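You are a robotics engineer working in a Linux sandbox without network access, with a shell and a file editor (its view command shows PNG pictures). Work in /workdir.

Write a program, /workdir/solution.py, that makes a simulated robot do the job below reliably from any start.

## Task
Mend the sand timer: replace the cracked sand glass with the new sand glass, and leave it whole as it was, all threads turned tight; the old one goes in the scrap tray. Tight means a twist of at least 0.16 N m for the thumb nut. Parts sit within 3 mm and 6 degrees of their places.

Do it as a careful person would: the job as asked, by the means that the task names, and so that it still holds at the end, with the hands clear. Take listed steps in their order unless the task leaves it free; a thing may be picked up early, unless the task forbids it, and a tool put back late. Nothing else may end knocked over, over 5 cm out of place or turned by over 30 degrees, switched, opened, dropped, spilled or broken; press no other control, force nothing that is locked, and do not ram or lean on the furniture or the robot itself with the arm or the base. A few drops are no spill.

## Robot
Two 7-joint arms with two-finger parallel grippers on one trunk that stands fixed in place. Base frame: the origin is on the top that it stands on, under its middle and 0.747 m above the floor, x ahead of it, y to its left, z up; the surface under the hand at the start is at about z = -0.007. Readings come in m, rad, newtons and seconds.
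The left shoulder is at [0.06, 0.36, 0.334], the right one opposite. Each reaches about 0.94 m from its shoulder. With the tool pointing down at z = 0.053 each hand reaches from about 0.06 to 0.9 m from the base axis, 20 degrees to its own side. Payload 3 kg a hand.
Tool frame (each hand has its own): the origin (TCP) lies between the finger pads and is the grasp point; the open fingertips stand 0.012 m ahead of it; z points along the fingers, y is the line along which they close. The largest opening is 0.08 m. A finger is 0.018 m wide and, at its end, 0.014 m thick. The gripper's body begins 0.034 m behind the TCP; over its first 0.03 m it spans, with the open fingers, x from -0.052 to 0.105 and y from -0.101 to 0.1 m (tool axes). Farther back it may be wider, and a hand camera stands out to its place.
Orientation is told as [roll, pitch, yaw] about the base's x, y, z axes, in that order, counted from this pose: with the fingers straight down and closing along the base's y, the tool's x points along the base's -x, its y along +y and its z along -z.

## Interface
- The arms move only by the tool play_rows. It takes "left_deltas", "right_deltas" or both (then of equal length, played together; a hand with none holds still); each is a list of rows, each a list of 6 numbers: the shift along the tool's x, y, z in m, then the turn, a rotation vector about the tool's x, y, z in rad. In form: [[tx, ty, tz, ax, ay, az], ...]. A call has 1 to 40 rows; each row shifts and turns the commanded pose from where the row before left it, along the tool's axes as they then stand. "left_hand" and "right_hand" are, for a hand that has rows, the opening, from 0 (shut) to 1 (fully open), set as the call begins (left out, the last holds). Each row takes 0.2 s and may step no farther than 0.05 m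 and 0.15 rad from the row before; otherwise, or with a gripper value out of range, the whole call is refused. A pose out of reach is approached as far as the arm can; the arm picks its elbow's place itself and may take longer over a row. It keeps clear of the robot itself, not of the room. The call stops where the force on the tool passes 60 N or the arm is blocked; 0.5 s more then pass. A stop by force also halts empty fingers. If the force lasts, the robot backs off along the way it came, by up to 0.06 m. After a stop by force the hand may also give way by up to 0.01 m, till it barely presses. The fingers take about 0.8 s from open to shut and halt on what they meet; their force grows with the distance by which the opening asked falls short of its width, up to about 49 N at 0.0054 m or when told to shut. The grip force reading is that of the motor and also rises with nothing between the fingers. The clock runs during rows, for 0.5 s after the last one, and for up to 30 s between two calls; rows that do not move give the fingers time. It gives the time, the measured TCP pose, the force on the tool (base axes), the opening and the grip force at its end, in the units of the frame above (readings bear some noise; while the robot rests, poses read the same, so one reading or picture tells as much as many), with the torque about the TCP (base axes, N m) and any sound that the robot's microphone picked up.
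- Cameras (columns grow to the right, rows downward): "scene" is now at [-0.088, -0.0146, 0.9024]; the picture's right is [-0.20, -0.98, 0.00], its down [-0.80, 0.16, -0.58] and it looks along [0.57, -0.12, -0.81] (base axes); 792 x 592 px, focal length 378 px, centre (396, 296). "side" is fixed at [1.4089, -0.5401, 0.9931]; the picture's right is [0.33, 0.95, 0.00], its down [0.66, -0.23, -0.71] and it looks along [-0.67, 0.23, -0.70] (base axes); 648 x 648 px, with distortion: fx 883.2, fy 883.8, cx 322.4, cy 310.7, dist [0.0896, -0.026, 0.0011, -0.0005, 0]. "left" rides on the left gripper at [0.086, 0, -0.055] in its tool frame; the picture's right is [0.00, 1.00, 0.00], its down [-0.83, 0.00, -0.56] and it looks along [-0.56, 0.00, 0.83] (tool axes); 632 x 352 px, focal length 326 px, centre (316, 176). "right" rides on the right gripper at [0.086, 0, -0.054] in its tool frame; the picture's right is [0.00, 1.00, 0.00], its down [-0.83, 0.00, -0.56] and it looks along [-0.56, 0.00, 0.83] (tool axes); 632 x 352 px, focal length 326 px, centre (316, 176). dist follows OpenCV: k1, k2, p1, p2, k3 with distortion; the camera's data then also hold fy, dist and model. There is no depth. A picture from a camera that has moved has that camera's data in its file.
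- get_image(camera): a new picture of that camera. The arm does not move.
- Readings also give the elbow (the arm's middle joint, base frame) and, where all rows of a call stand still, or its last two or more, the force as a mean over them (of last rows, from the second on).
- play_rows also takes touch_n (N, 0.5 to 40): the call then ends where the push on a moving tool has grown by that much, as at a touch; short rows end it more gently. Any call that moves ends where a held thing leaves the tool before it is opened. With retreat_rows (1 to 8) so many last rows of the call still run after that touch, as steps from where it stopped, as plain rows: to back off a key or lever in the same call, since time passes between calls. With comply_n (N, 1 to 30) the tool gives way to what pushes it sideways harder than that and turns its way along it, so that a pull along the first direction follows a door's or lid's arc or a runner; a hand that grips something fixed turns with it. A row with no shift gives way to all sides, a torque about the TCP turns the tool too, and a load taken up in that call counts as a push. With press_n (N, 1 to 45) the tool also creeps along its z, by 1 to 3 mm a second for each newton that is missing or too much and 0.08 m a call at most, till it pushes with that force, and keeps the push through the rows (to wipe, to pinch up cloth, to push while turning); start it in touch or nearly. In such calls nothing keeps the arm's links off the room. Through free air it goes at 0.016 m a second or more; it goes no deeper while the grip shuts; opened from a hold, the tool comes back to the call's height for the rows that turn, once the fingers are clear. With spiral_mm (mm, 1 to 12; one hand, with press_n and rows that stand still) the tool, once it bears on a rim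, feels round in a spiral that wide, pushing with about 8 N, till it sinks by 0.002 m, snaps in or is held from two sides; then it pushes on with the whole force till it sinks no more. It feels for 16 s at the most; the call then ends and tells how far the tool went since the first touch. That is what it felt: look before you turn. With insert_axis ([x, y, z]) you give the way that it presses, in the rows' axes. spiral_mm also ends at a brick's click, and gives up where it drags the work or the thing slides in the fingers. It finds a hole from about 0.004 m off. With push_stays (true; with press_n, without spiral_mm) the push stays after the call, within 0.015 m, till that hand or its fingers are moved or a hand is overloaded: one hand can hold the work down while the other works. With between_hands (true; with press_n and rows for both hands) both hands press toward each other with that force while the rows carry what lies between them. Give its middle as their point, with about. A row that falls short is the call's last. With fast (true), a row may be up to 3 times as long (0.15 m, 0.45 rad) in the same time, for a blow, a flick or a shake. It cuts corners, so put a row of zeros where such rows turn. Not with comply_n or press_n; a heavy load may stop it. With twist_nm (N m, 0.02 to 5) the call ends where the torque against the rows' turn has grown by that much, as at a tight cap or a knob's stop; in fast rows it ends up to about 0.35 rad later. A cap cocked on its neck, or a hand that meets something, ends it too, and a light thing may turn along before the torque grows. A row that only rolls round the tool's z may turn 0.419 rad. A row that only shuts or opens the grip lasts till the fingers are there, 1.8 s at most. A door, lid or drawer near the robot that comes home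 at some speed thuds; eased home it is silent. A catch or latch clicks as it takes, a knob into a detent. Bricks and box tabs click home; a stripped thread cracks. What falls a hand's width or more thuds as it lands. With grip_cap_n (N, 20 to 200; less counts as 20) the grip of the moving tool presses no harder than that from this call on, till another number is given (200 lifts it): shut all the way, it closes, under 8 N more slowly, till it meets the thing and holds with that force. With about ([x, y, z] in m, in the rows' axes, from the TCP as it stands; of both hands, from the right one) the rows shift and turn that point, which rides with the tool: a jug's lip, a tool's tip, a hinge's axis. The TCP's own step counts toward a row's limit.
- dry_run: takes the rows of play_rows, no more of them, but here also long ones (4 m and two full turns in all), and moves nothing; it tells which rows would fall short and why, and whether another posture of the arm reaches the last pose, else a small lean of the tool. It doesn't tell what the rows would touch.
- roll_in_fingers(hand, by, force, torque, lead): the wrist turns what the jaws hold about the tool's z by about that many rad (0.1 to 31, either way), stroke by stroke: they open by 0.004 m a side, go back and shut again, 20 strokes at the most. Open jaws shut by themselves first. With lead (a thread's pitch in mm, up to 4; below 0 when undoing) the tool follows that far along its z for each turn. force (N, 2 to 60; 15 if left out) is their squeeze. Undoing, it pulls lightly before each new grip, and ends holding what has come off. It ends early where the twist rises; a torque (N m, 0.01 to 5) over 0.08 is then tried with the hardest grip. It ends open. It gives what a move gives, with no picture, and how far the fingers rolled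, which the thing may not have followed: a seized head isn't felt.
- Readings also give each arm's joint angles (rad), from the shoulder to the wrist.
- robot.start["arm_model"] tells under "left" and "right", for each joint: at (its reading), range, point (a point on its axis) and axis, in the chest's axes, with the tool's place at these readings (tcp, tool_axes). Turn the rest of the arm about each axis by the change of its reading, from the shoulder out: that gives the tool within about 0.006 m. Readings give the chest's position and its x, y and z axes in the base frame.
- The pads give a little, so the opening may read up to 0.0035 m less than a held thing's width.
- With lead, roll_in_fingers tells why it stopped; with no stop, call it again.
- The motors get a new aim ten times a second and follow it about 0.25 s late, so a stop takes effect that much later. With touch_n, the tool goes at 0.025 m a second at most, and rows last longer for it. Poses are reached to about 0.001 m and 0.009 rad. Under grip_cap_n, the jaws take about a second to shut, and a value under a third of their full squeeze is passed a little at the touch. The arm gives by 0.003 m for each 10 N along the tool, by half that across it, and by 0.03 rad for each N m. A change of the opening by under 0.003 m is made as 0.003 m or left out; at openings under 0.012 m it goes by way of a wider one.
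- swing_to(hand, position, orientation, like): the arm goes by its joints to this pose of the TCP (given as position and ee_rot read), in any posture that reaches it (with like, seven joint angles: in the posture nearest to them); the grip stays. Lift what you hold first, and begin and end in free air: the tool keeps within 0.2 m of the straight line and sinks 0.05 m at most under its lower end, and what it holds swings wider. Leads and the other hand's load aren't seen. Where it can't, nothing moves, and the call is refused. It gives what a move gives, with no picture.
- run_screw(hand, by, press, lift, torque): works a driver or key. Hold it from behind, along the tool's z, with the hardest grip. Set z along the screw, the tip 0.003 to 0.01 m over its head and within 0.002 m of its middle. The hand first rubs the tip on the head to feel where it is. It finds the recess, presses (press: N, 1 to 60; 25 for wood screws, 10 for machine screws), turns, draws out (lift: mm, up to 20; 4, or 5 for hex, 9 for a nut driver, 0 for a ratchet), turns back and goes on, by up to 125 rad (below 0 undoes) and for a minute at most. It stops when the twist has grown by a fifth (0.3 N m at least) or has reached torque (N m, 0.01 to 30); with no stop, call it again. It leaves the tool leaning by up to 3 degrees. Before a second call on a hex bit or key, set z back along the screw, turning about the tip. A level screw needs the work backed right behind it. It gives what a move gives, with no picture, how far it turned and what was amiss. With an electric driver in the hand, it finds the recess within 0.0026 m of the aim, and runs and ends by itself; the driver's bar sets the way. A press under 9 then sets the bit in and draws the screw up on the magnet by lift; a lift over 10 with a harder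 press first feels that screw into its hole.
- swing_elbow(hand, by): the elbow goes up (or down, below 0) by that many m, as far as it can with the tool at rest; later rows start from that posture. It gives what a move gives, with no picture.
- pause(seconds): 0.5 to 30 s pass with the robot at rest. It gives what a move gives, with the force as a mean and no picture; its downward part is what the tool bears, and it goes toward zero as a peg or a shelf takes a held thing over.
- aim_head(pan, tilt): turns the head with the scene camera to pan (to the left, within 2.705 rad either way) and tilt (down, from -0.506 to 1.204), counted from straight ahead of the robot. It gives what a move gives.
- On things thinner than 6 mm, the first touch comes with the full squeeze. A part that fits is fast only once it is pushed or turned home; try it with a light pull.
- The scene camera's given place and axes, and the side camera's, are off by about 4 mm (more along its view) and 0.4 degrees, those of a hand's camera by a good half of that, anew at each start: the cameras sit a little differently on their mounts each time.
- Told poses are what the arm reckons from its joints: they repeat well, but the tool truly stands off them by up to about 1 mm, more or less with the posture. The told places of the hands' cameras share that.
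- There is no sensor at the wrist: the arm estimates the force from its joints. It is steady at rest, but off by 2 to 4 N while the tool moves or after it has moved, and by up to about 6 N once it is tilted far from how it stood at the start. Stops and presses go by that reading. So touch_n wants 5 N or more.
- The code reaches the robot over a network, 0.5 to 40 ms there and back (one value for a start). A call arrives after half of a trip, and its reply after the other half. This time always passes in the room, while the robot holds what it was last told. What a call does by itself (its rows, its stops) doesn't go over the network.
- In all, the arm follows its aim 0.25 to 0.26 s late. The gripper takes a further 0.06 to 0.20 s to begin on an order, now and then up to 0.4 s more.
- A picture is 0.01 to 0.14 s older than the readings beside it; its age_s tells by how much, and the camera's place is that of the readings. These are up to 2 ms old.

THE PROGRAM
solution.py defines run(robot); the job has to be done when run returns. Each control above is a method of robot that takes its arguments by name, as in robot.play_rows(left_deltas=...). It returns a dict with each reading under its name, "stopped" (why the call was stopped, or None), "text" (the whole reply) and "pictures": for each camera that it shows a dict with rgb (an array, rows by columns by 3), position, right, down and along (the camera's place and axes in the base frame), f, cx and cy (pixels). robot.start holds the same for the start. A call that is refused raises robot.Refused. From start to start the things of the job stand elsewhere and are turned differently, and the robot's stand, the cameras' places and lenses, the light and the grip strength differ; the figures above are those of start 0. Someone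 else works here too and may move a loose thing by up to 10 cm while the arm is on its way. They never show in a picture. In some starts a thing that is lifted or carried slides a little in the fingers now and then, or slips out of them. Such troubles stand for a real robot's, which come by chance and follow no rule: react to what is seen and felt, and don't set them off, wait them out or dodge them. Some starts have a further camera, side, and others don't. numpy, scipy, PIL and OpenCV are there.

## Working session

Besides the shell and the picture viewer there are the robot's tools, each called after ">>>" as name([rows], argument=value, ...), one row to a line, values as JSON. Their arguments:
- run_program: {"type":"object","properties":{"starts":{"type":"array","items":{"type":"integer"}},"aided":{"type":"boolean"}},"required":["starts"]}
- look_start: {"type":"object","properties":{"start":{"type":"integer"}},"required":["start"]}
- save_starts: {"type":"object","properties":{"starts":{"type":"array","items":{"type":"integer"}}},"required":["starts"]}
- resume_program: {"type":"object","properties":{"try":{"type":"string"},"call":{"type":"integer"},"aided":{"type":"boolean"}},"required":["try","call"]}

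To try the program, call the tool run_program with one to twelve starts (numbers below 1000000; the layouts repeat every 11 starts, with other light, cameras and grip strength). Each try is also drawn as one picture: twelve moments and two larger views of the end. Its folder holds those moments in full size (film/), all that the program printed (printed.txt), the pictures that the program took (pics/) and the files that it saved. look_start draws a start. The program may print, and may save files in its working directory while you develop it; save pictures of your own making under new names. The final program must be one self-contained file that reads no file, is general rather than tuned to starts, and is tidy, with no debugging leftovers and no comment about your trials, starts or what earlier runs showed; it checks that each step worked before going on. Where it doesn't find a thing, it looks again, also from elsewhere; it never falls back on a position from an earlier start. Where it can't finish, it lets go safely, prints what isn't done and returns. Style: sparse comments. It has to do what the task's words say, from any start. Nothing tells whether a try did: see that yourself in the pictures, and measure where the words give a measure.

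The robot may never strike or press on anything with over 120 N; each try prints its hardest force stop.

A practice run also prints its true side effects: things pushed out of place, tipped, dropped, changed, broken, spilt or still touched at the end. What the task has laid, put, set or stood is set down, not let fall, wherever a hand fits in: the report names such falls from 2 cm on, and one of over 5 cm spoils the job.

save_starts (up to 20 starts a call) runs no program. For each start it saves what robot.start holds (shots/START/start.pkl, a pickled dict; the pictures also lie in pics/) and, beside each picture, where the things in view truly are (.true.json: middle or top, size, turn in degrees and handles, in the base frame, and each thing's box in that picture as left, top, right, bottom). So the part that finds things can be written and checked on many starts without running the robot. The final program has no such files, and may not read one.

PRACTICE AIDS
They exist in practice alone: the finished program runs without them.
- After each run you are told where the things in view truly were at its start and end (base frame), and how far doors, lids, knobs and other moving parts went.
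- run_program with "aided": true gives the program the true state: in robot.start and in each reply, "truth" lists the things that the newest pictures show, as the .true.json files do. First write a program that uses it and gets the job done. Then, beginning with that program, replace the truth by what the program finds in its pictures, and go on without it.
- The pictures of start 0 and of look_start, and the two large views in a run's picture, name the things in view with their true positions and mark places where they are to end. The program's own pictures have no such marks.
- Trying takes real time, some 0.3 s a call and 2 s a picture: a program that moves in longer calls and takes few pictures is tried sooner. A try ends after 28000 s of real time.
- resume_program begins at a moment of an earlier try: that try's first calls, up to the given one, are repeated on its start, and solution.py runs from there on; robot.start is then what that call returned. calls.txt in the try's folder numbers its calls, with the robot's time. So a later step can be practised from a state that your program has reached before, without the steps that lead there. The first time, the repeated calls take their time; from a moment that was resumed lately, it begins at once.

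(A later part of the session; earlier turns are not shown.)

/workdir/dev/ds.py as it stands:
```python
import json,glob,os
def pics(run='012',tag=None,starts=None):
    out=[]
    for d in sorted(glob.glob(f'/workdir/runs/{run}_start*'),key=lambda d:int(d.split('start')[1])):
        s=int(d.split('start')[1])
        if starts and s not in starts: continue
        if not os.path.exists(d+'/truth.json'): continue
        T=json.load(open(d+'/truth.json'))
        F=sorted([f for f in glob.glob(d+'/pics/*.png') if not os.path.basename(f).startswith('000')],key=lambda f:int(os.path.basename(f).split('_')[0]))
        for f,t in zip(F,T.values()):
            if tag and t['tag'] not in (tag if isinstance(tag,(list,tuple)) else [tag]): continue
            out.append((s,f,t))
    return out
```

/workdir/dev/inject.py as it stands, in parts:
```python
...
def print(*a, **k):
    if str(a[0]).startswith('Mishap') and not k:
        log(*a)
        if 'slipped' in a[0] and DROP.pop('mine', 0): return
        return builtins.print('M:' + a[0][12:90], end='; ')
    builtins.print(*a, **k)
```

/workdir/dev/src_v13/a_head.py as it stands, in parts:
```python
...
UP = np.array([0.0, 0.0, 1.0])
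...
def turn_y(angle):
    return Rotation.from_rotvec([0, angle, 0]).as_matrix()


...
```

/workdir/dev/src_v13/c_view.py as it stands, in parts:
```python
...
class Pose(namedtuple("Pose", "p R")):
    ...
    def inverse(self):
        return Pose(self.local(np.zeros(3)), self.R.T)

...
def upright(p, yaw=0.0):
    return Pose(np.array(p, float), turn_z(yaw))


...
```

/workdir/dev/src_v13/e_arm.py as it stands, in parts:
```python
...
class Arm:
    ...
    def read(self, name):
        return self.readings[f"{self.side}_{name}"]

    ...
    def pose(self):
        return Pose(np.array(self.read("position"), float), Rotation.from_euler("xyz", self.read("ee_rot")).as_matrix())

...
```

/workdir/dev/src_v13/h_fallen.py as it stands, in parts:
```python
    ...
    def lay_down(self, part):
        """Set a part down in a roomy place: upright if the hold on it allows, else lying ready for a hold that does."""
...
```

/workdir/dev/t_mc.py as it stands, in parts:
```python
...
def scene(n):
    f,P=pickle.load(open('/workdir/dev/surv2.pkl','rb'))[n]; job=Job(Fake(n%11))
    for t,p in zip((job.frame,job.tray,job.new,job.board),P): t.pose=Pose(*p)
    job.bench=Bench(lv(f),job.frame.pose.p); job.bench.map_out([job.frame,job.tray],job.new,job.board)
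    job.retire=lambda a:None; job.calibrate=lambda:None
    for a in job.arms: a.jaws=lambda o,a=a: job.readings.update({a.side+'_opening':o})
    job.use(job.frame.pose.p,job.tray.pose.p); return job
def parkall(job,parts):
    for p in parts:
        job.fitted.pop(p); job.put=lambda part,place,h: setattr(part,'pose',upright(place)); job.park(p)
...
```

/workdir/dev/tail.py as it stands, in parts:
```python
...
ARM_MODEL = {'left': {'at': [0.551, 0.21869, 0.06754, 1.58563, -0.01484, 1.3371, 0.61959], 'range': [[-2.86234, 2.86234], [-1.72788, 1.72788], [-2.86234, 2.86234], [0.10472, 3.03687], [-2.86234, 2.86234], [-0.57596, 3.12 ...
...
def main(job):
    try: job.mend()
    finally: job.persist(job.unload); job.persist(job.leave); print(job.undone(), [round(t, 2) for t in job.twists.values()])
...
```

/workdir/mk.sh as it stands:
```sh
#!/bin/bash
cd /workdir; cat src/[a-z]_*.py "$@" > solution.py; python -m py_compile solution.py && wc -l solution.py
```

```bash
cd /workdir && cat dev/t_mc.py; cat dev/surv.py; cat dev/t_room.py | head -40
```

```text
exec(open('/workdir/dev/surv.py').read())
import time,os
def files():
    F={}
    for f in sorted(glob.glob('/workdir/runs/0[24]*/pics/00[3-6]_scene.png')): F[int(f.split('_start')[1].split('/')[0])]=f
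    return F
def cache(n):
    f=files()[n]; job=surveyed(n,f); return f,[tuple(t.pose) for t in (job.frame,job.tray,job.new,job.board)]
def scene(n):
    f,P=pickle.load(open('/workdir/dev/surv2.pkl','rb'))[n]; job=Job(Fake(n%11))
    for t,p in zip((job.frame,job.tray,job.new,job.board),P): t.pose=Pose(*p)
    job.bench=Bench(lv(f),job.frame.pose.p); job.bench.map_out([job.frame,job.tray],job.new,job.board)
    job.retire=lambda a:None; job.calibrate=lambda:None
    for a in job.arms: a.jaws=lambda o,a=a: job.readings.update({a.side+'_opening':o})
    job.use(job.frame.pose.p,job.tray.pose.p); return job
def parkall(job,parts):
    for p in parts:
        job.fitted.pop(p); job.put=lambda part,place,h: setattr(part,'pose',upright(place)); job.park(p)
def best(job,part,k):
    job.use(part.pose.p)
    try: return job.best_hold(part,sorted(job.arms,key=lambda a:a is job.arm,reverse=k%4<2))
    except Stuck: return None
def story(job,part):
    s=''
    for k in range(9):
        if part.pose.tilt<0.05 and job.handy(part): return s+'.'
        o=best(job,part,k)
        if not o:
            got=[]; st=job.stroking
            def spy(p,away,op): st(p,away,op); got.append(away); raise KeyError
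            job.stroking=spy
            try: job.roll_out(part)
            except KeyError: part.pose=Pose(part.pose.p+got[0]*part.radius*1.2,part.pose.R); s+='~'; continue
            except Stuck: return s+'X'
            finally: del job.stroking
        arm=job.arm; arm.load,arm.held=part,o.held; got=[]
        def stop(h): got.append(h); raise KeyError
        job.travel=stop
        try: job.lay_down(part)
        except KeyError: pass
        except Stuck: arm.load=None; return s+'R'
        arm.load=None; P=got[0]@o.held; a=P.R[:,2]; t=round(P.tilt/(math.pi/2))*math.pi/2
        R=turn_z(math.atan2(a[1],a[0]))@turn_y(t); m=P.apply(UP*part.height/2)-R[:,2]*part.height/2
        part.pose=Pose(np.r_[m[:2],job.bench.z-(part.skin@R[2]).min()],R); s+=arm.side[0]
    return s+'L'
def one(n):
    rng=np.random.default_rng(n+SEED); job=scene(n); out=[]; main=job.arm; t0=time.time(); job.put=lambda part,place,h: setattr(part,'pose',upright(place))
    for part,before,tilts in ((job.nuts[0],[],(0,0,90,90,180)),(job.cup,job.nuts[1:]+[job.plate],(0,0,180)),(job.old,[],(90,90,90,68)),(job.new,[],(90,90,90,68))):
        job.arm=main; parkall(job,before); job.fitted.pop(part,0); r=[]
        if part in (job.old,job.new): to=(job.tray if part is job.old else job.new).pose.p
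        else: job.park(part); to=part.pose.p
        for tilt in tilts:
            job.frame.pose=upright(job.frame.pose.p,rng.uniform(0,6.28))
            while True:
                R=turn_z(rng.uniform(0,6.28))@turn_y(math.radians(tilt)); p=job.frame.pose.p+np.r_[rng.uniform(-.2,.2,2),-(part.skin@R[2]).min()]
                sk=Pose(p,R).apply(part.skin); g=np.linalg.norm((sk-job.frame.pose.p)[:,:2],axis=1).min()-0.058
                if 0<g<0.025 and unit((sk.mean(0)-job.frame.pose.p)*FLAT)@unit((to-job.frame.pose.p)*FLAT)>0.6 and cKDTree(job.others(part)).query(sk)[0].min()>0.001 and job.bench.heights[job.bench.index(sk)].max()<0.03: break
            part.pose=Pose(p,R); job.arm=main; r.append('%d/%d%s'%(tilt,g*1000,story(job,part)))
        out.append(' '.join(r)); job.fitted[part]=0; part.pose=None; job.arm=main
        if part is job.old: job.fitted.pop(part); part.pose=job.tray.pose
        elif part is not job.new: parkall(job,[part])
    return '%d: %s (%ds)'%(n,' | '.join(out),time.time()-t0)
SEED=0
if __name__=='__main__':
    from multiprocessing import Pool
    with Pool(2) as P:
        if not os.path.exists('/workdir/dev/surv2.pkl'): pickle.dump(P.map(cache,range(11)),open('/workdir/dev/surv2.pkl','wb'))
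        for l in P.imap(one,range(11)): print(l,flush=True)
exec(open('/workdir/dev/vis.py').read())
class Fake:
    Refused=Exception
    def __init__(s,n):
        s.start=pickle.load(open(f'/workdir/shots/{n}/start.pkl','rb'))
def surveyed(n,f=None):
    f=f or sorted(glob.glob(f'/workdir/runs/02[01]_start{n}/pics/004_scene.png'))[0]
    job=Job(Fake(n%11)); job.retire=lambda a:None; job.head_view=lambda pan=None: lv(f)
    job.survey(); return job
PX=400
def topview(job,ext=(0.0,0.95,-0.75,0.65)):
    xs=np.arange(ext[1],ext[0],-1/PX); ys=np.arange(ext[3],ext[2],-1/PX)
    P=np.stack(np.meshgrid(xs,ys,[job.bench.z],indexing='ij'),-1)[:,:,0]
    u=job.bench.view.project(P).astype(np.float32)
    im=cv2.remap(job.bench.view.rgb[:,:,::-1],u[...,0],u[...,1],cv2.INTER_LINEAR)
    px=lambda p:(int((ext[3]-p[1])*PX),int((ext[1]-p[0])*PX))
    return np.ascontiguousarray(im),P,px
def outl(im,m,c):
    cv2.drawContours(im,cv2.findContours(np.uint8(m),cv2.RETR_LIST,cv2.CHAIN_APPROX_NONE)[0],-1,c,1)
def quick(n):
    f,P=pickle.load(open('/workdir/dev/surv.pkl','rb'))[n]
    job=Job(Fake(n%11))
    for t,p in zip((job.frame,job.tray,job.new),P): t.pose=Pose(*p)
    job.bench=Bench(lv(f),job.frame.pose.p); job.bench.map_out([job.frame,job.tray],[job.new]); return job
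exec(open('/workdir/dev/t_mc.py').read().split("def best")[0])
def spots(job,part,limit=40):
    room=job.bench.room.copy(); out=[]
    while len(out)<limit:
        s=job.free_place(part,job.obstacles())
        if not s: break
        out.append(s.p); job.bench.room[job.bench.index(s.p)]=0
    job.bench.room=room; return out
def one(n):
    job=scene(n); im,P,px=topview(job); G=lambda g:g[job.bench.index(P)].T; im[G(job.bench.room)<=0]//=2; outl(im,G(job.bench.room)>0.07,(255,255,0)); outl(im,G(job.bench.heights)>0.2,(0,0,255)); main=job.arm; txt=str(n)
    for a in job.arms:
        job.arm=a; S=spots(job,job.plate); txt+=' %s%s%d r%.2f'%(a.side[0],'*'*(a is main),len(S),a.reach(job.frame.pose.p))
        for p in S: cv2.circle(im,px(p),2 if a is main else 3,(0,255,0) if a is main else (255,0,255),-1 if a is main else 1)
    cv2.putText(im,txt,(5,15),0,0.5,(255,255,255),1); print(txt,flush=True); return im
if __name__=='__main__':
    from multiprocessing import Pool
    with Pool(2) as P: I=P.map(one,[0,1,5,7,8,3])
    cv2.imwrite('/tmp/m.png',np.vstack([np.hstack(I[k:k+3]) for k in (0,3)]))
```

```bash
cd /workdir && export OMP_NUM_THREADS=1 OPENBLAS_NUM_THREADS=1 && head -12 dev/vis.py && cat > dev/t_plan.py <<'EOF'
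exec(open('/workdir/dev/t_mc.py').read().split("def best")[0])
exec([l for l in open('/workdir/dev/tail.py') if l.startswith('ARM_MODEL')][0])
_F=Fake
class Fake(_F):
    def __init__(s,n): _F.__init__(s,n); s.start.setdefault('arm_model',ARM_MODEL)
def one(n):
    job=scene(n); parts=job.nuts+[job.plate,job.cup]; parkall(job,parts); main=job.arm
    out=[str(n),main.side[0]]+['%.2f,%.2f'%tuple(p.pose.p[:2]) for p in parts]+['|']
    job.fitted.pop(job.old); job.old.pose=job.tray.pose
    for arm in job.arms:
        job.arm=arm
        for part,h,pitch in ((job.new,0.087,65),(job.new,0.087,-65),(job.cup,0.003,160),(job.cup,0.003,-160),(job.nuts[0],0.015,65)):
            grip=Pose(UP*h,turn_y(math.radians(pitch)))@upright(UP*0.006); arm.load,arm.held=part,grip.inverse(); got=[]
            job.release=got.append
            try: job.lay_down(part); out.append('%.2f,%.2f/%d/%d'%(*got[0].p[:2],math.degrees(got[0].tilt),math.degrees((got[0]@arm.held).tilt)))
            except Stuck: out.append('X')
            arm.load=None
        out.append('|')
    return ' '.join(out)
if __name__=='__main__':
    from multiprocessing import Pool
    with Pool(2) as P:
        for l in P.imap(one,range(11)): print(l,flush=True)
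EOF
./mk.sh; time python dev/t_plan.py | tee /tmp/before.txt
```

```text
import sys,json,glob,pickle
sys.path[:0]=['/workdir/dev','/workdir/v']
exec(''.join(open(f).read() for f in sorted(glob.glob('/workdir/src/[a-z]_*.py'))))
import ov
from ds import pics
from mont import mont
def lv(f): return View(ov.load(f))
def draw(v,items,s=2,edges=False,box=None):
    im=cv2.resize(v.rgb[:,:,::-1],None,fx=s,fy=s,interpolation=cv2.INTER_CUBIC)
    if edges:
        v.find_edges()
        for u in v.edges: cv2.circle(im,tuple(np.int32((u+0.5)*s)),0,(255,255,0),-1)
1975 solution.py
0 r 0.72,-0.28 0.68,-0.52 0.68,-0.58 0.42,-0.10 0.50,-0.02 | 0.53,-0.08/65/0 0.59,-0.11/24/90 0.53,0.02/70/90 0.56,-0.10/20/179 0.52,-0.08/55/10 | 0.54,-0.10/65/0 0.61,-0.13/24/90 0.52,-0.03/70/90 0.50,-0.02/20/179 0.72,-0.22/55/10 |
1 r 0.72,-0.28 0.62,-0.60 0.68,-0.58 0.64,-0.20 0.60,-0.52 | 0.55,-0.04/65/0 0.55,-0.06/24/90 0.53,0.00/70/90 0.54,-0.04/20/179 0.54,-0.04/55/10 | 0.60,-0.32/65/0 0.55,-0.05/24/90 0.52,-0.05/70/90 0.62,-0.54/20/179 0.64,-0.56/55/10 |
2 r 0.50,-0.16 0.50,-0.20 0.54,-0.16 0.42,-0.10 0.52,-0.06 | 0.32,-0.10/65/0 0.55,0.07/24/90 0.54,0.01/70/90 0.54,-0.08/20/179 0.56,-0.02/55/10 | 0.33,-0.12/65/0 0.55,0.09/25/90 0.55,-0.02/70/90 0.52,-0.06/20/179 0.50,-0.34/55/10 |
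3 r 0.48,-0.10 0.42,-0.14 0.54,-0.12 0.38,-0.04 0.38,0.10 | 0.32,-0.14/65/0 0.55,0.32/24/90 0.53,0.53/70/90 0.52,0.48/20/179 0.50,0.46/55/10 | 0.36,-0.13/65/0 0.35,-0.31/24/90 0.45,-0.40/70/90 0.34,-0.24/20/179 0.48,-0.36/55/10 |
4 r 0.50,-0.18 0.54,-0.22 0.56,-0.18 0.40,-0.12 0.52,-0.10 | 0.55,-0.02/65/0 0.55,-0.01/25/90 0.55,-0.03/70/90 0.54,-0.10/20/179 0.58,-0.02/55/10 | 0.53,-0.02/65/0 0.55,0.01/25/90 0.57,-0.06/70/90 0.52,-0.10/20/179 0.56,-0.06/55/10 |
5 r 0.66,-0.50 0.72,-0.46 0.72,-0.52 0.70,-0.18 0.64,-0.42 | 0.55,-0.02/65/0 0.61,-0.07/24/90 0.57,0.00/70/90 0.56,-0.04/20/179 0.56,-0.04/55/10 | 0.58,-0.38/65/0 0.61,-0.07/24/90 0.46,-0.73/70/90 0.64,-0.44/20/179 0.68,-0.50/55/10 |
6 r 0.44,-0.38 0.48,-0.40 0.44,-0.44 0.34,-0.22 0.54,0.12 | 0.39,0.14/65/0 0.42,0.12/24/90 0.57,0.08/70/90 0.46,0.12/20/179 0.58,0.08/55/10 | 0.47,0.12/65/0 0.42,0.12/24/90 0.57,0.05/70/90 0.56,0.10/20/179 0.48,-0.46/55/10 |
7 r 0.38,-0.12 0.48,-0.12 0.44,-0.12 0.40,-0.02 0.50,-0.06 | 0.49,0.52/65/0 0.49,0.37/24/90 0.50,0.59/70/90 0.56,-0.10/20/179 0.48,0.52/55/10 | 0.32,-0.12/65/0 0.49,-0.37/24/90 0.47,-0.38/70/90 0.50,-0.04/20/179 0.56,-0.06/55/10 |
8 r 0.76,-0.40 0.72,-0.24 0.56,-0.72 0.60,-0.62 0.74,-0.32 | 0.53,-0.02/65/0 0.55,-0.05/25/90 0.53,-0.02/70/90 0.52,-0.04/20/179 0.52,-0.02/55/10 | 0.66,-0.28/65/0 0.67,-0.28/24/90 0.68,-0.19/70/90 0.72,-0.32/20/179 0.62,-0.76/55/10 |
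9 r 0.56,0.14 0.52,-0.38 0.58,0.10 0.42,-0.38 0.50,0.18 | 0.41,0.14/65/0 0.44,0.12/24/90 0.49,0.18/70/90 0.50,0.12/20/179 0.54,0.12/55/10 | 0.59,-0.16/65/0 0.46,0.12/25/90 0.59,-0.44/70/90 0.50,0.18/20/179 0.56,-0.40/55/10 |
10 r 0.52,-0.26 0.48,-0.30 0.52,-0.32 0.38,-0.28 0.42,-0.06 | 0.48,0.26/65/0 0.50,0.24/24/90 0.53,0.26/70/90 0.40,0.22/20/179 0.50,0.26/55/10 | 0.47,-0.36/65/0 0.41,-0.39/24/90 0.57,-0.38/70/90 0.46,-0.36/20/179 0.38,-0.38/55/10 |
real	1m9.048s
user	2m3.814s
sys	0m0.264s
```

```bash
cd /workdir && ls && cat mk.sh && diff -r src dev/src_v13; wc -l src/*.py; ls /tmp/before.txt
```

```text
__pycache__
dev
mk.sh
pics
runs
shots
solution.py
src
start0
v
#!/bin/bash
cd /workdir; cat src/[a-z]_*.py "$@" > solution.py; python -m py_compile solution.py && wc -l solution.py
diff -r src/g_nuts.py dev/src_v13/g_nuts.py
177,179c177,178
<                 stopped = arm.shift(UP * 0.01, 4)
<                 if not stopped:
<                     arm.roll(angle, by, rate=0.12)
---
>                 arm.shift(UP * 0.01, 4)
>                 arm.roll(angle, by, rate=0.12)
    50 src/a_head.py
   123 src/b_shapes.py
   212 src/c_view.py
   117 src/d_bench.py
   260 src/e_arm.py
   506 src/f_job.py
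   267 src/g_nuts.py
   332 src/h_fallen.py
   108 src/i_main.py
  1975 total
/tmp/before.txt
```

```bash
cd /workdir && cat src/i_main.py && grep -n "at_ease" -n src/*.py && cat dev/t_plan.py
```

```text
    # -------- all of it

    def back_off(self):
        arm = self.arm
        arm.ease()
        if not arm.load and arm.read("gripper_force") > 5:
            arm.jaws(arm.read("opening") + 0.007)
        arm.shift(arm.aim.R[:, 2] * np.clip(self.bench.z + 0.33 - arm.pose.p[2], 0, 0.045), 6)
        if arm.crowded(arm.pose.p):
            arm.shift(0.06 * unit(np.r_[arm.pose.p[:2] - arm.shoulder * [1, -1], 0]), 4)
        arm.square_elbow()

    def persist(self, step, *args):
        """Do a step; after a mishap, get clear and go at it again."""
        trouble = None
        for _ in range(7):
            try:
                if trouble and self.arm:
                    self.back_off()
                return step(*args)
            except Dropped:
                arm, part = self.arm, self.arm.load
                part.pose, arm.load = arm.pose @ arm.held, None
                trouble = part.doubt("slipped out of the fingers")
            except (Trouble, self.robot.Refused) as mishap:
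                trouble = mishap
            print(f"Mishap: {trouble}")
        raise Stuck(trouble)

    def carry(self, part, put, to):
        if part.astray:
            self.recover(part)
        if self.arm.load is not part:
            self.use(self.where(part).p, to.pose.p, part=part)
            self.take(part)
        put(part)

    def discard(self):
        """Bring the cracked glass to the scrap tray, or see that it is still there."""
        old = self.old
        if old.astray:
            self.recover(old)
        elif self.scrapped() and old.pose.tilt < 0.3:
            self.use(old.pose.p)
            self.travel(self.raised(self.arm.twisted(old.pose.p, self.arm.sign * 0.8) @ upright([-0.06, 0, 0.24])))
            if not self.recognise(self.look(), old, 0.008):
                raise old.doubt("isn't seen in the tray")
        if not self.scrapped():
            self.carry(old, self.scrap, self.tray)

    def stack(self, parts):
        """Fit those of the parts that aren't in their places, from the lowest up."""
        for part in parts:
            if part.astray or part not in self.fitted:
                if self.arm.load not in (None, part):
                    self.park(self.arm.load)
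                self.carry(part, self.fit, self.frame)

    def mend(self):
        frame = self.frame
        self.survey()
        self.persist(self.use, frame.pose.p, self.tray.pose.p)
        self.home, main = frame.pose, self.arm
        for nut in self.nuts:
            self.persist(self.steadied, nut, self.loosen, 1)
        self.persist(self.switch_to, main)
        for part in self.nuts + [self.plate, self.cup]:
            self.persist(self.carry, part, self.park, frame)
        self.persist(self.discard)
        for count in (1, 2, 3):
            self.persist(self.stack, [self.new, self.cup, self.plate][:count])
        for nut in self.nuts:
            self.persist(self.screw_on, nut)
        for nut in reversed(self.nuts):
            self.persist(self.steadied, nut, self.tighten, -1)
        self.persist(self.turn_timer, self.home.yaw)
        self.persist(self.discard)

    def unload(self):
        """Set down what is still held; if there is no other room, where it was taken from."""
        arm = self.arm
        if arm:
            self.back_off()
        if arm and arm.load:
            try:
                self.lay_down(arm.load)
            except Stuck:
                self.release(arm.load.pose @ arm.held.inverse())

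    def leave(self):
        for arm in self.arms:
            self.retire(arm)

    def undone(self):
        return ([] if self.scrapped() and not self.old.astray else ["the cracked glass isn't in the scrap tray"]) + [
            f"the {part.name} isn't in its place" for part in (self.new, self.cup, self.plate) if part not in self.fitted] + [
            f"the {nut.name} isn't felt to be tight" for nut in self.nuts if self.twists.get(nut, 0) < TIGHT]


def run(robot):
    job = Job(robot)
    for stage in (job.mend, lambda: job.persist(job.unload), lambda: job.persist(job.leave)):
        try:
            stage()
        except (Stuck, Trouble, robot.Refused) as trouble:
            print(f"Stopped: {trouble}")
    print("Not done: " + "; ".join(job.undone()) if job.undone() else "The sand timer is mended.")
src/e_arm.py:58:    def at_ease(self, pose):
src/f_job.py:439:                if (all(map(arm.at_ease, hands)) and fits(spot.apply(ends)) and all(clear(hand, pad) for hand in hands)
src/h_fallen.py:131:            return math.inf if room < -0.001 else (600 * max(0.005 - room, 0) + 2 * again + 2.5 * (not arm.at_ease(hand))
exec(open('/workdir/dev/t_mc.py').read().split("def best")[0])
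exec([l for l in open('/workdir/dev/tail.py') if l.startswith('ARM_MODEL')][0])
_F=Fake
class Fake(_F):
    def __init__(s,n): _F.__init__(s,n); s.start.setdefault('arm_model',ARM_MODEL)
def one(n):
    job=scene(n); parts=job.nuts+[job.plate,job.cup]; parkall(job,parts); main=job.arm
    out=[str(n),main.side[0]]+['%.2f,%.2f'%tuple(p.pose.p[:2]) for p in parts]+['|']
    job.fitted.pop(job.old); job.old.pose=job.tray.pose
    for arm in job.arms:
        job.arm=arm
        for part,h,pitch in ((job.new,0.087,65),(job.new,0.087,-65),(job.cup,0.003,160),(job.cup,0.003,-160),(job.nuts[0],0.015,65)):
            grip=Pose(UP*h,turn_y(math.radians(pitch)))@upright(UP*0.006); arm.load,arm.held=part,grip.inverse(); got=[]
            job.release=got.append
            try: job.lay_down(part); out.append('%.2f,%.2f/%d/%d'%(*got[0].p[:2],math.degrees(got[0].tilt),math.degrees((got[0]@arm.held).tilt)))
            except Stuck: out.append('X')
            arm.load=None
        out.append('|')
    return ' '.join(out)
if __name__=='__main__':
    from multiprocessing import Pool
    with Pool(2) as P:
        for l in P.imap(one,range(11)): print(l,flush=True)
```

```bash
cd /workdir && sed -n 20,110p src/e_arm.py; sed -n 395,470p src/f_job.py; cat src/d_bench.py; cat /tmp/before.txt
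```

```text
        self.shoulder = np.array([0.06, 0.36 * self.sign])
        self.links = robot.start["arm_model"][side]
        self.chest = Pose(np.array(readings["chest position"], float), np.array(readings["chest axes"], float).T)
        self.mount = upright([0, 0, 0])
        self.calibrated = False
        self.load = self.held = None
        self.aim = self.pose

    def read(self, name):
        return self.readings[f"{self.side}_{name}"]

    @property
    def pose(self):
        return Pose(np.array(self.read("position"), float), Rotation.from_euler("xyz", self.read("ee_rot")).as_matrix())

    def reach(self, p):
        return float(np.linalg.norm(p[:2] - self.shoulder))

    def crowded(self, p):
        """Whether the wrist, over these places, comes too near to the other arm's shoulder."""
        return np.linalg.norm(p[..., :2] - self.shoulder * [1, -1], axis=-1) < 0.33

    def bearing(self, p):
        return math.atan2(p[1] - self.shoulder[1], p[0] - self.shoulder[0])

    def around(self, reach, bearing, z):
        return np.r_[self.shoulder + reach * np.array([math.cos(bearing), math.sin(bearing)]), z]

    def twist(self, pose):
        return wrap(pose.yaw - self.bearing(pose.p) + self.sign * math.pi / 4)

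    def twisted(self, p, twist):
        return upright(p, self.bearing(p) + twist - self.sign * math.pi / 4)

    def aside(self, pose):
        """A quarter turn of the wrist, if possible the way that draws the elbow toward the robot's middle."""
        return self.sign * math.copysign(math.pi / 2, 0.9 - self.sign * self.twist(pose))

    def at_ease(self, pose):
        """Whether the wrist of a leaning hand is neither cramped nor stretched."""
        return 0.3 < self.reach(pose.apply(UP * 0.2)) < 0.75 and abs(self.twist(pose)) < self.TWIST - 0.4 * pose.tilt

    def body(self, pose):
        """Points on the low side of the palm, wrist and forearm."""
        axis, shoulder = pose.R[:, 2], np.r_[self.shoulder, self.chest.p[2]]
        forward = (pose.p - shoulder) * FLAT
        for _ in range(3 if pose.tilt > 0.1 else 1):
            side = unit(np.cross(axis, forward))
            side *= math.copysign(1, side @ np.cross(UP, pose.p - shoulder))
            cuff = Pose(pose.p, np.c_[np.cross(side, axis), side, axis])
            wrist = cuff.apply(np.array([-0.088, 0, 0.207]))
            span, line = np.linalg.norm(wrist - shoulder), unit(wrist - shoulder)
            along = min((self.UPPER_ARM ** 2 - self.FOREARM ** 2 + span ** 2) / (2 * span), self.UPPER_ARM)
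            across = unit(np.cross(UP, line))
            elbow = shoulder + along * line + math.sqrt(max(self.UPPER_ARM ** 2 - along ** 2, 0)) * np.cross(line, across)
            forward = wrist - elbow + 0.21 * np.cross(wrist - elbow, across)
        forearm = np.linspace(wrist, elbow, 12) + 0.058 * unit(np.cross(elbow - wrist, across))
        return np.r_[pose.apply(self.PALM), cuff.apply(self.WRIST),
                     np.concatenate([forearm + y * side for y in np.linspace(-0.1, 0.1, 5)])]

    def fingertips(self, pose, opening):
        return pose.apply(np.r_[patch([-0.01, 0.01], np.linspace(-1, 1, 5) * (opening / 2 + 0.014), -self.TIP),
                                patch([0], np.array([-1, 1]) * (opening / 2 + 0.025), 0.008)])

    def room(self, pose, opening, width, points):
        """How far the hand stays off points as it comes along its axis to a pose and then shuts to a width."""
        x, y, z = pose.local(points).T
        y, half = np.abs(y), opening / 2
        blocks = [(-0.009, 0.009, width / 2, half + 0.015, -self.TIP), (-0.011, 0.011, half, half + 0.025, 0.008),
                  (-0.013, 0.013, half, half + 0.035, 0.021), (-0.033, 0.033, -1, 0.102, 0.034),
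                  (-0.112, 0.052, -1, 0.025, 0.044)]
        return min(np.max([x0 - x, x - x1, y0 - y, y - y1, z0 - z], axis=0).min() for x0, x1, y0, y1, z0 in blocks)

    def underside(self, pose):
        """The arm's low points and those of its load; one that is held askew may swing down."""
        points = [self.body(pose), self.fingertips(pose, self.read("opening"))]
        if self.load:
            points.append((pose @ self.held).apply(self.load.hull))
        if self.load and self.load.astray:
            points.append(pose.p + self.load.hull - UP * self.load.height)
        return np.concatenate(points)

    def play(self, rows, **options):
        """Play rows given in the hand's axes; returns why they stopped, if they did."""
        for first in range(0, len(rows), 40):
            part = [(np.array(row, float) * np.r_[self.FLIP, self.FLIP]).tolist() for row in rows[first:first + 40]]
            reply = self.robot.play_rows(**{f"{self.side}_deltas": part}, **options)
            self.readings.update(reply)
            for row in rows[first:first + 40]:
                self.aim = self.aim @ upright([0, 0, 0]).nudged(row)
            if reply["stopped"]:
        for angle in rocks:
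            if angle:
                arm.jaws(part.width + 0.003)
                arm.rock(angle)
            arm.jaws(part.opening)
            view = arm.look()
            scores = view.scan(part.solids, pose, shifts, 2.0)
            if scores.max() < 0.8 * part.sure:
                raise part.doubt("doesn't stay put") if load else Trouble(f"the {part.name} isn't between the fingers")
            aside = view.hand.local(pose.apply(UP * part.grip) + shifts[scores.argmax()])[1]
            if abs(aside) < min(play - 0.0011, 0.003):
                return view
            arm.jaws(part.width - 0.001)
        arm.load = load
        raise Trouble(f"the {part.name} clings to the fingers")

    def free_place(self, part, hulls, stances=(), lying=False):
        """The best bare place for a part, turned as the hand is to be; stances are further hand poses that need room."""
        arm, bench, radius, timer = self.arm, self.bench, part.radius, self.frame
        hulls = hulls + [timer.pose.p + timer.hull * [1.25, 1.25, 1]]
        places = bench.cells[::2, ::2][bench.room[::2, ::2] > radius + 0.012]
        gap = np.min([apart(places, hull) for hull in hulls], axis=0) - radius
        room, edge, untried = (grid[bench.index(places)] for grid in (bench.room, bench.edge, bench.untried))
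        reach, distance = (np.linalg.norm(places[:, :2] - p[:2], axis=1) for p in (arm.shoulder, timer.pose.p))
        ways = np.linspace(timer.pose.p, places, 12)
        beyond = np.any([apart(ways, t.pose.apply(t.hull)) < -0.01 for t in (self.tray, self.board) if t.pose], axis=(0, 1))
        wants = [0.15 - np.abs(reach - 0.53), edge - 0.1, room - radius - 0.03 - 0.06 * lying, gap - 0.025 - 0.035 * lying,
                 2 * (distance - 0.15 - radius / 2), 3 * (untried - 2 * radius - 0.03)]
        cost = distance + 0.25 * beyond - 3 * np.minimum(wants, 0).sum(0)
        usable = np.flatnonzero((gap > 0.015) & (places[:, 0] > 0.2) & (reach > 0.29) & (reach < 0.76) & ~arm.crowded(places))
        twists = sorted(ANY_TWIST, key=lambda twist: abs(twist - 0.4 * arm.sign))
        ends = patch([-part.height / 2, part.height / 2], [0], 0) * lying

        def fits(points):
            return min(bench.room[bench.index(points)].min(), *(apart(points, hull).min() for hull in hulls)) > 0.02

        def clear(hand, pad):
            return bench.clearance(np.r_[arm.body(hand), arm.fingertips(hand, part.opening + 0.006)], hulls, pad) > 0.01

        for _, k, pad in sorted((cost[k] - 6 * pad, k, pad) for k in usable for pad in MARGINS):
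            wrist = arm.body(upright(places[k] + UP * part.grip))[len(Arm.PALM):]
            for twist in twists if lying or bench.clearance(wrist, hulls, pad) > 0.01 else ():
                spot = arm.twisted(places[k], twist)
                hands = [spot @ stance for stance in stances]
                if (all(map(arm.at_ease, hands)) and fits(spot.apply(ends)) and all(clear(hand, pad) for hand in hands)
                        and (lying or clear(spot @ upright(UP * part.grip), pad)) and all(map(arm.reaches, hands))):
                    return spot
        return None

    def put(self, part, place, heading):
        arm = self.arm
        goal = upright(place, heading + arm.held.yaw)
        self.travel((goal @ arm.held.inverse()).nudged([0, 0, 0.045, 0, 0, 0]))
        self.gauge()
        if self.set_down(goal, NUT_H):
            self.bench.avoid(place)
            raise part.doubt("doesn't come down flat")
        part.pose = upright(np.r_[part.pose.p[:2], place[2]], part.pose.yaw)
        arm.shift(UP * 0.04, 3)

    def park(self, part):
        """Set a part aside, leaving room for the larger ones that are still to come and for the glass in the tray."""
        hulls = self.obstacles() + [self.tray.pose.apply(self.old.hull)]
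        for later in (self.plate, self.cup):
            if later in self.fitted and self.old in self.fitted and later.radius > part.radius:
                spot = self.free_place(later, hulls)
                hulls += [spot.p + ring(max(later.radius, 0.043), later.height)] if spot else []
        spot = self.free_place(part, hulls) or self.free_place(part, self.obstacles())
        if not spot:
            raise Stuck(f"there is no room for the {part.name}")
        self.put(part, spot.p, spot.yaw)

    def scrap(self, part):
        arm, tray = self.arm, self.tray
        self.sight(tray, lambda: self.raised(arm.twisted(tray.pose.p, arm.sign * 0.8) @ upright([-0.04, 0, 0.18])), 0.1)
        place = tray.pose.apply(UP * 0.004)


# ---------------------------------------------------------------- the bench

def disc(radius):
    return cv2.getStructuringElement(cv2.MORPH_ELLIPSE, (2 * radius + 1, 2 * radius + 1))


def apart(points, hull, sides=ring(1.0, count=32).T):
    """How far points lie outside a convex hull, seen from above."""
    return (points @ sides - (hull @ sides).max(0)).max(-1)


class Thing:
    """Something on the bench; its pose is that of its foot. Parts have a grip height, a width and a seat."""

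    def __init__(self, name, solids, radius, height, sure, period=0.0, grip=0.0, width=0.0, play=0.0):
        self.name, self.solids, self.radius, self.height = name, solids, radius, height
        self.sure, self.period, self.turns = sure, period, yaws(period, 0.26 if radius < 0.08 else 0.1)
        self.grip, self.width, self.opening = grip, width, width + 2 * play
        rim = solids[0].profile * FLAT if solids[0].profile.shape[1] == 3 else ring(radius)
        self.hull = np.r_[rim, rim + UP * height]
        self.skin = surface(solids)
        self.girths = [(grip - 0.006, width, 180 if width > 1.5 * radius else 10)]
        self.pose = self.seat = self.rests = self.ledges = None
        self.astray = False

    def belongs(self, seat, rests, ledges):
        """Its place in the timer, and the tilts (degrees) and heights on the timer at which it may lie after a fall."""
        self.seat, self.rests, self.ledges = seat, rests, ledges

    def doubt(self, why):
        """Mark a part as one that has to be looked for afresh; returns the mishap."""
        self.astray = True
        return Trouble(f"the {self.name} {why}")


class Bench:
    """Bare places and tall things on the table, from one picture of the head camera."""
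    CELL, CORNER, SIZE, TALLEST = 0.01, np.array([-0.2, -1.0]), (130, 200), 0.28

    def __init__(self, view, near):
        self.view, self.landmark, self.z = view, near, near[2]
        self.top, tone = self.plain(near + np.concatenate([ring(r, count=60) for r in (0.09, 0.13, 0.17)]))
        self.pale = cv2.morphologyEx(np.uint8(tone.min(2) > 0.4) & ~self.top, cv2.MORPH_CLOSE, disc(4))
        self.cells = np.stack(np.meshgrid(*map(np.arange, self.SIZE), [0], indexing="ij"), -1)[:, :, 0] * self.CELL
        self.cells += np.r_[self.CORNER, self.z]
        self.room = self.edge = self.heights = None
        self.untried = np.ones(self.SIZE)

    def realign(self, shift):
        self.view.camera = upright(shift) @ self.view.camera
        self.z += shift[2]
        self.cells[..., 2] = self.z

    def plain(self, points):
        """The even surface on which most of the points lie, as a mask, and the picture's tones relative to it."""
        tone = np.log(cv2.GaussianBlur(self.view.rgb.astype(np.float32), (0, 0), 1.0) + 15)
        row, col, _ = self.view.cells(self.view.project(points))
        unlike = np.linalg.norm(tone[row, col][:, None] - tone[row, col], axis=2)
        usual = unlike[(unlike < 0.2).sum(1).argmax()] < 0.3
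        row, col = row[usual], col[usual]
        tone -= np.median(tone[row, col], axis=0)
        light = tone.mean(2)
        even = np.linalg.norm(cv2.morphologyEx(tone, cv2.MORPH_GRADIENT, disc(1)), axis=2) < 0.16
        like = even & (np.linalg.norm(tone - light[..., None], axis=2) < 0.11) & (np.abs(light) < 0.7)
        labels = ndimage.label(cv2.morphologyEx(np.uint8(like), cv2.MORPH_OPEN, disc(2)))[0]
        votes = np.bincount(labels[row, col], minlength=2)[1:]
        mask = np.isin(labels, 1 + np.flatnonzero(votes >= min(5, votes.max())))
        return cv2.morphologyEx(np.uint8(mask), cv2.MORPH_CLOSE, disc(3)), tone

    def shows(self, mask, points):
        row, col, seen = self.view.cells(self.view.project(points))
        return (mask[row, col] > 0) & seen

    def behind(self, things):
        mask = np.zeros_like(self.top)
        for thing in things:
            cv2.fillConvexPoly(mask, cv2.convexHull(np.int32(self.view.project(thing.pose.apply(thing.hull)))), 1)
        return cv2.dilate(mask, disc(4))

    def map_out(self, on_table, spare, board):
        """The table goes on behind what stands on it; an unknown pale thing may be as tall as its picture allows."""
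        table = cv2.fillConvexPoly(np.zeros_like(self.top), cv2.convexHull(cv2.findNonZero(self.top)), 1)
        bare = cv2.morphologyEx(self.top | self.behind(on_table) & table, cv2.MORPH_CLOSE, disc(3))
        others = [spare, board] if board.pose else [spare]
        if board.pose:
            floor = board.pose.apply(patch(np.linspace(-0.085, 0.085, 10), np.linspace(-0.115, 0.115, 12), 0.008))
            inside = cv2.fillConvexPoly(np.zeros_like(bare), cv2.convexHull(np.int32(self.view.project(floor))), 1)
            bare |= (self.plain(floor)[0] | self.behind([spare])) & inside
        self.room, self.edge = (ndimage.distance_transform_edt(self.shows(mask, self.cells)) * self.CELL
                                for mask in (bare, table))
        cores = cv2.morphologyEx(self.pale & table & ~self.behind(on_table + others), cv2.MORPH_OPEN, disc(5))
        labels = ndimage.label(cores)[0]
        cores &= np.bincount(labels.ravel())[labels] > 200
        tall = self.pale & (cv2.dilate(cores, disc(10)) | cv2.dilate(cores, disc(30)) & ~table)
        tall = cv2.morphologyEx(tall, cv2.MORPH_CLOSE, disc(7))
        footing = ndimage.binary_dilation(self.shows(tall, self.cells), disc(9))
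        heights = np.zeros(self.SIZE)
        for height in np.arange(0.01, self.TALLEST + 0.001, 0.01):
            heights[footing & self.shows(tall, self.cells + UP * height)] = height
        self.heights = ndimage.maximum_filter(heights, footprint=disc(2))

    def avoid(self, place):
        self.untried = np.minimum(self.untried, np.linalg.norm((self.cells - place) * FLAT, axis=2))

    def index(self, points):
        return tuple(np.rint((points[..., :2] - self.CORNER) / self.CELL).astype(int).clip(0, np.array(self.SIZE) - 1).T)

    def clearance(self, points, hulls, pad):
        """How far the lowest of the points passes over whatever stands on the table; low things get half the pad."""
        heights = self.heights[self.index(points)]
        tops = np.where(heights > 0, heights + self.z, -1.0)
        for hull in hulls:
            near = apart(points, hull) < (pad if np.ptp(hull[:, 2]) > 0.04 else pad / 2)
            tops[near] = np.maximum(tops[near], hull[:, 2].max())
        return float((points[:, 2] - tops).min())
0 r 0.72,-0.28 0.68,-0.52 0.68,-0.58 0.42,-0.10 0.50,-0.02 | 0.53,-0.08/65/0 0.59,-0.11/24/90 0.53,0.02/70/90 0.56,-0.10/20/179 0.52,-0.08/55/10 | 0.54,-0.10/65/0 0.61,-0.13/24/90 0.52,-0.03/70/90 0.50,-0.02/20/179 0.72,-0.22/55/10 |
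1 r 0.72,-0.28 0.62,-0.60 0.68,-0.58 0.64,-0.20 0.60,-0.52 | 0.55,-0.04/65/0 0.55,-0.06/24/90 0.53,0.00/70/90 0.54,-0.04/20/179 0.54,-0.04/55/10 | 0.60,-0.32/65/0 0.55,-0.05/24/90 0.52,-0.05/70/90 0.62,-0.54/20/179 0.64,-0.56/55/10 |
2 r 0.50,-0.16 0.50,-0.20 0.54,-0.16 0.42,-0.10 0.52,-0.06 | 0.32,-0.10/65/0 0.55,0.07/24/90 0.54,0.01/70/90 0.54,-0.08/20/179 0.56,-0.02/55/10 | 0.33,-0.12/65/0 0.55,0.09/25/90 0.55,-0.02/70/90 0.52,-0.06/20/179 0.50,-0.34/55/10 |
3 r 0.48,-0.10 0.42,-0.14 0.54,-0.12 0.38,-0.04 0.38,0.10 | 0.32,-0.14/65/0 0.55,0.32/24/90 0.53,0.53/70/90 0.52,0.48/20/179 0.50,0.46/55/10 | 0.36,-0.13/65/0 0.35,-0.31/24/90 0.45,-0.40/70/90 0.34,-0.24/20/179 0.48,-0.36/55/10 |
4 r 0.50,-0.18 0.54,-0.22 0.56,-0.18 0.40,-0.12 0.52,-0.10 | 0.55,-0.02/65/0 0.55,-0.01/25/90 0.55,-0.03/70/90 0.54,-0.10/20/179 0.58,-0.02/55/10 | 0.53,-0.02/65/0 0.55,0.01/25/90 0.57,-0.06/70/90 0.52,-0.10/20/179 0.56,-0.06/55/10 |
5 r 0.66,-0.50 0.72,-0.46 0.72,-0.52 0.70,-0.18 0.64,-0.42 | 0.55,-0.02/65/0 0.61,-0.07/24/90 0.57,0.00/70/90 0.56,-0.04/20/179 0.56,-0.04/55/10 | 0.58,-0.38/65/0 0.61,-0.07/24/90 0.46,-0.73/70/90 0.64,-0.44/20/179 0.68,-0.50/55/10 |
6 r 0.44,-0.38 0.48,-0.40 0.44,-0.44 0.34,-0.22 0.54,0.12 | 0.39,0.14/65/0 0.42,0.12/24/90 0.57,0.08/70/90 0.46,0.12/20/179 0.58,0.08/55/10 | 0.47,0.12/65/0 0.42,0.12/24/90 0.57,0.05/70/90 0.56,0.10/20/179 0.48,-0.46/55/10 |
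7 r 0.38,-0.12 0.48,-0.12 0.44,-0.12 0.40,-0.02 0.50,-0.06 | 0.49,0.52/65/0 0.49,0.37/24/90 0.50,0.59/70/90 0.56,-0.10/20/179 0.48,0.52/55/10 | 0.32,-0.12/65/0 0.49,-0.37/24/90 0.47,-0.38/70/90 0.50,-0.04/20/179 0.56,-0.06/55/10 |
8 r 0.76,-0.40 0.72,-0.24 0.56,-0.72 0.60,-0.62 0.74,-0.32 | 0.53,-0.02/65/0 0.55,-0.05/25/90 0.53,-0.02/70/90 0.52,-0.04/20/179 0.52,-0.02/55/10 | 0.66,-0.28/65/0 0.67,-0.28/24/90 0.68,-0.19/70/90 0.72,-0.32/20/179 0.62,-0.76/55/10 |
9 r 0.56,0.14 0.52,-0.38 0.58,0.10 0.42,-0.38 0.50,0.18 | 0.41,0.14/65/0 0.44,0.12/24/90 0.49,0.18/70/90 0.50,0.12/20/179 0.54,0.12/55/10 | 0.59,-0.16/65/0 0.46,0.12/25/90 0.59,-0.44/70/90 0.50,0.18/20/179 0.56,-0.40/55/10 |
10 r 0.52,-0.26 0.48,-0.30 0.52,-0.32 0.38,-0.28 0.42,-0.06 | 0.48,0.26/65/0 0.50,0.24/24/90 0.53,0.26/70/90 0.40,0.22/20/179 0.50,0.26/55/10 | 0.47,-0.36/65/0 0.41,-0.39/24/90 0.57,-0.38/70/90 0.46,-0.36/20/179 0.38,-0.38/55/10 |
```

```bash
cd /workdir && sed -n 100,175p src/h_fallen.py; cat dev/ed.py
```

```text
        return 0.28 < self.arm.reach(p) < 0.77 and self.margin(self.roomiest(p + UP * part.grip, ANY_HEADING, part), part) > 0

    def landings(self, part, held):
        """Hand poses over the table from which a held part comes to stand or lie, as (cost, pose, tilt), best first."""
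        options, rests, sole = [], np.radians([0, -90, 90, 180]), 2 * part.solids[0].profile[1, 0]
        tipping = np.abs(np.abs(np.sin(rests)) * math.pi / 2 - math.atan2(sole, part.height)) - 0.07
        for lean in np.radians(range(-50, 75, 5)):
            hand = Pose(np.zeros(3), turn_y(lean))
            load = hand @ held
            foot = load.apply(part.skin)[:, 2].min()
            low = min(foot, self.arm.fingertips(hand, 0)[:, 2].min(), hand.apply(Arm.PALM)[:, 2].min() - 0.003)
            if foot - low < 0.013:
                off = np.abs(wrap(math.atan2(load.R[0, 2], load.R[2, 2]) - rests)) / tipping
                costs = off + 3 * off ** 6 + [0, 2, 2.2, 5.5] + (0.3 if lean > 0 else 1) * lean ** 2 + 40 * (foot - low)
                stance = Pose(-np.r_[load.apply(UP * part.height / 2)[:2], low], hand.R)
                options += [(cost, stance, rest) for cost, rest in zip(costs, rests)]
        return sorted(options, key=FIRST)

    def awkwardness(self, part, cramped):
        """A measure of how awkward a pose of the hand at a part is; it is infinite where there is no room."""
        arm, others, hulls = self.arm, self.others(part), self.obstacles(part)
        floor = np.clip(part.pose.apply(part.skin)[:, 2].min(), self.bench.z, self.bench.z + 0.014)
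        ground = self.bench.z + ndimage.minimum_filter(self.bench.heights, 1 + 2 * cramped)

        def penalty(hand, opening, width):
            body = arm.body(hand)
            room = min(arm.room(hand, opening, width, others), body[:, 2].min() - floor,
                       4 * (arm.fingertips(hand, opening)[:, 2].min() - floor + 0.002),
                       (body[:, 2] - ground[self.bench.index(body)]).min() + 0.008,
                       self.bench.clearance(body[len(Arm.PALM):], hulls, 0.004))
            again = sum(np.linalg.norm(hand.p - old.p) < 0.01 and np.abs(hand.R - old.R).max() < 0.4 for old in self.missed)
            return math.inf if room < -0.001 else (600 * max(0.005 - room, 0) + 2 * again + 2.5 * (not arm.at_ease(hand))
                                                   + 0.5 * hand.tilt ** 2 + 0.05 * abs(arm.twist(hand)))

        return penalty

    def holds(self, part, cramped):
        """The ways to grip a part across its axis. Where it is cramped, the hand may stand off to one side
        with the jaws wide open, and a nut is round enough to be gripped as if it stood."""
        arm, penalty = self.arm, self.awkwardness(part, cramped)
        pose = Pose(part.pose.p, turn_z(math.atan2(*part.pose.R[1::-1, 2])) @ turn_y(part.pose.tilt))
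        if cramped and part in self.nuts:
            pose = upright(pose.apply(UP * part.height / 2) - UP * part.height / 2)
        found = []
        for height, width, slant in part.girths:
            opening = Arm.SPAN if cramped else width + 0.014
            sides = np.unique(np.array([-1, 0, 1]) * ((opening - width) / 2 - 0.005) * cramped)
            for pitch in np.radians(range(-slant, slant + 1, 5)):
                grip = Pose(UP * height, turn_y(pitch)) @ upright(UP * 0.006)
                hands = [(pose @ Pose(np.zeros(3), R) @ grip @ upright([0, y, 0]), y) for R in yaws(TURN, 0.262) for y in sides]
                hands = [(hand, y) for hand, y in hands if hand.tilt < 0.9 and abs(arm.twist(hand)) < Arm.TWIST + 0.25 * cramped]
                if hands and arm.room(grip, width + 0.003, width + 0.003, part.skin) > 0:
                    cost = self.landings(part, grip.inverse())[0][0]
                    found += [Hold(cost + penalty(hand, opening, -1 if y else width), hand, width, opening, grip.inverse())
                              for hand, y in hands]
        return found

    def approach(self, hand):
        """The nearest pose back along the hand's axis at which the arm is clear of everything."""
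        for distance in np.arange(0.04, 0.3, 0.02):
            ready = hand @ upright(UP * distance)
            if self.clearance(ready) > 0.01:
                break
        return ready

    def feasible(self, arms, options):
        """The first of options(), which begin with a cost and a hand pose, that one of the arms can get to."""
        for arm in arms:
            self.switch_to(arm)
            for option in sorted(options(), key=FIRST)[:200]:
                if option[0] < math.inf and arm.reaches(option[1]) and arm.reaches(self.approach(option[1])):
                    return option
        return None

    def reach_in(self, hand, opening):
        """Come to a pose along the hand's axis; returns the way back and whether the hand got there."""
def sub(f,*pairs):
    f='/workdir/src/'+f; s=open(f).read()
    for a,b in pairs:
        assert s.count(a)==1,(f,a,s.count(a)); s=s.replace(a,b)
    open(f,'w').write(s)
def between(f,a,b,new):
    f='/workdir/src/'+f; s=open(f).read(); i=s.index(a); j=s.index(b,i) if b else len(s); open(f,'w').write(s[:i]+new+s[j:])
```

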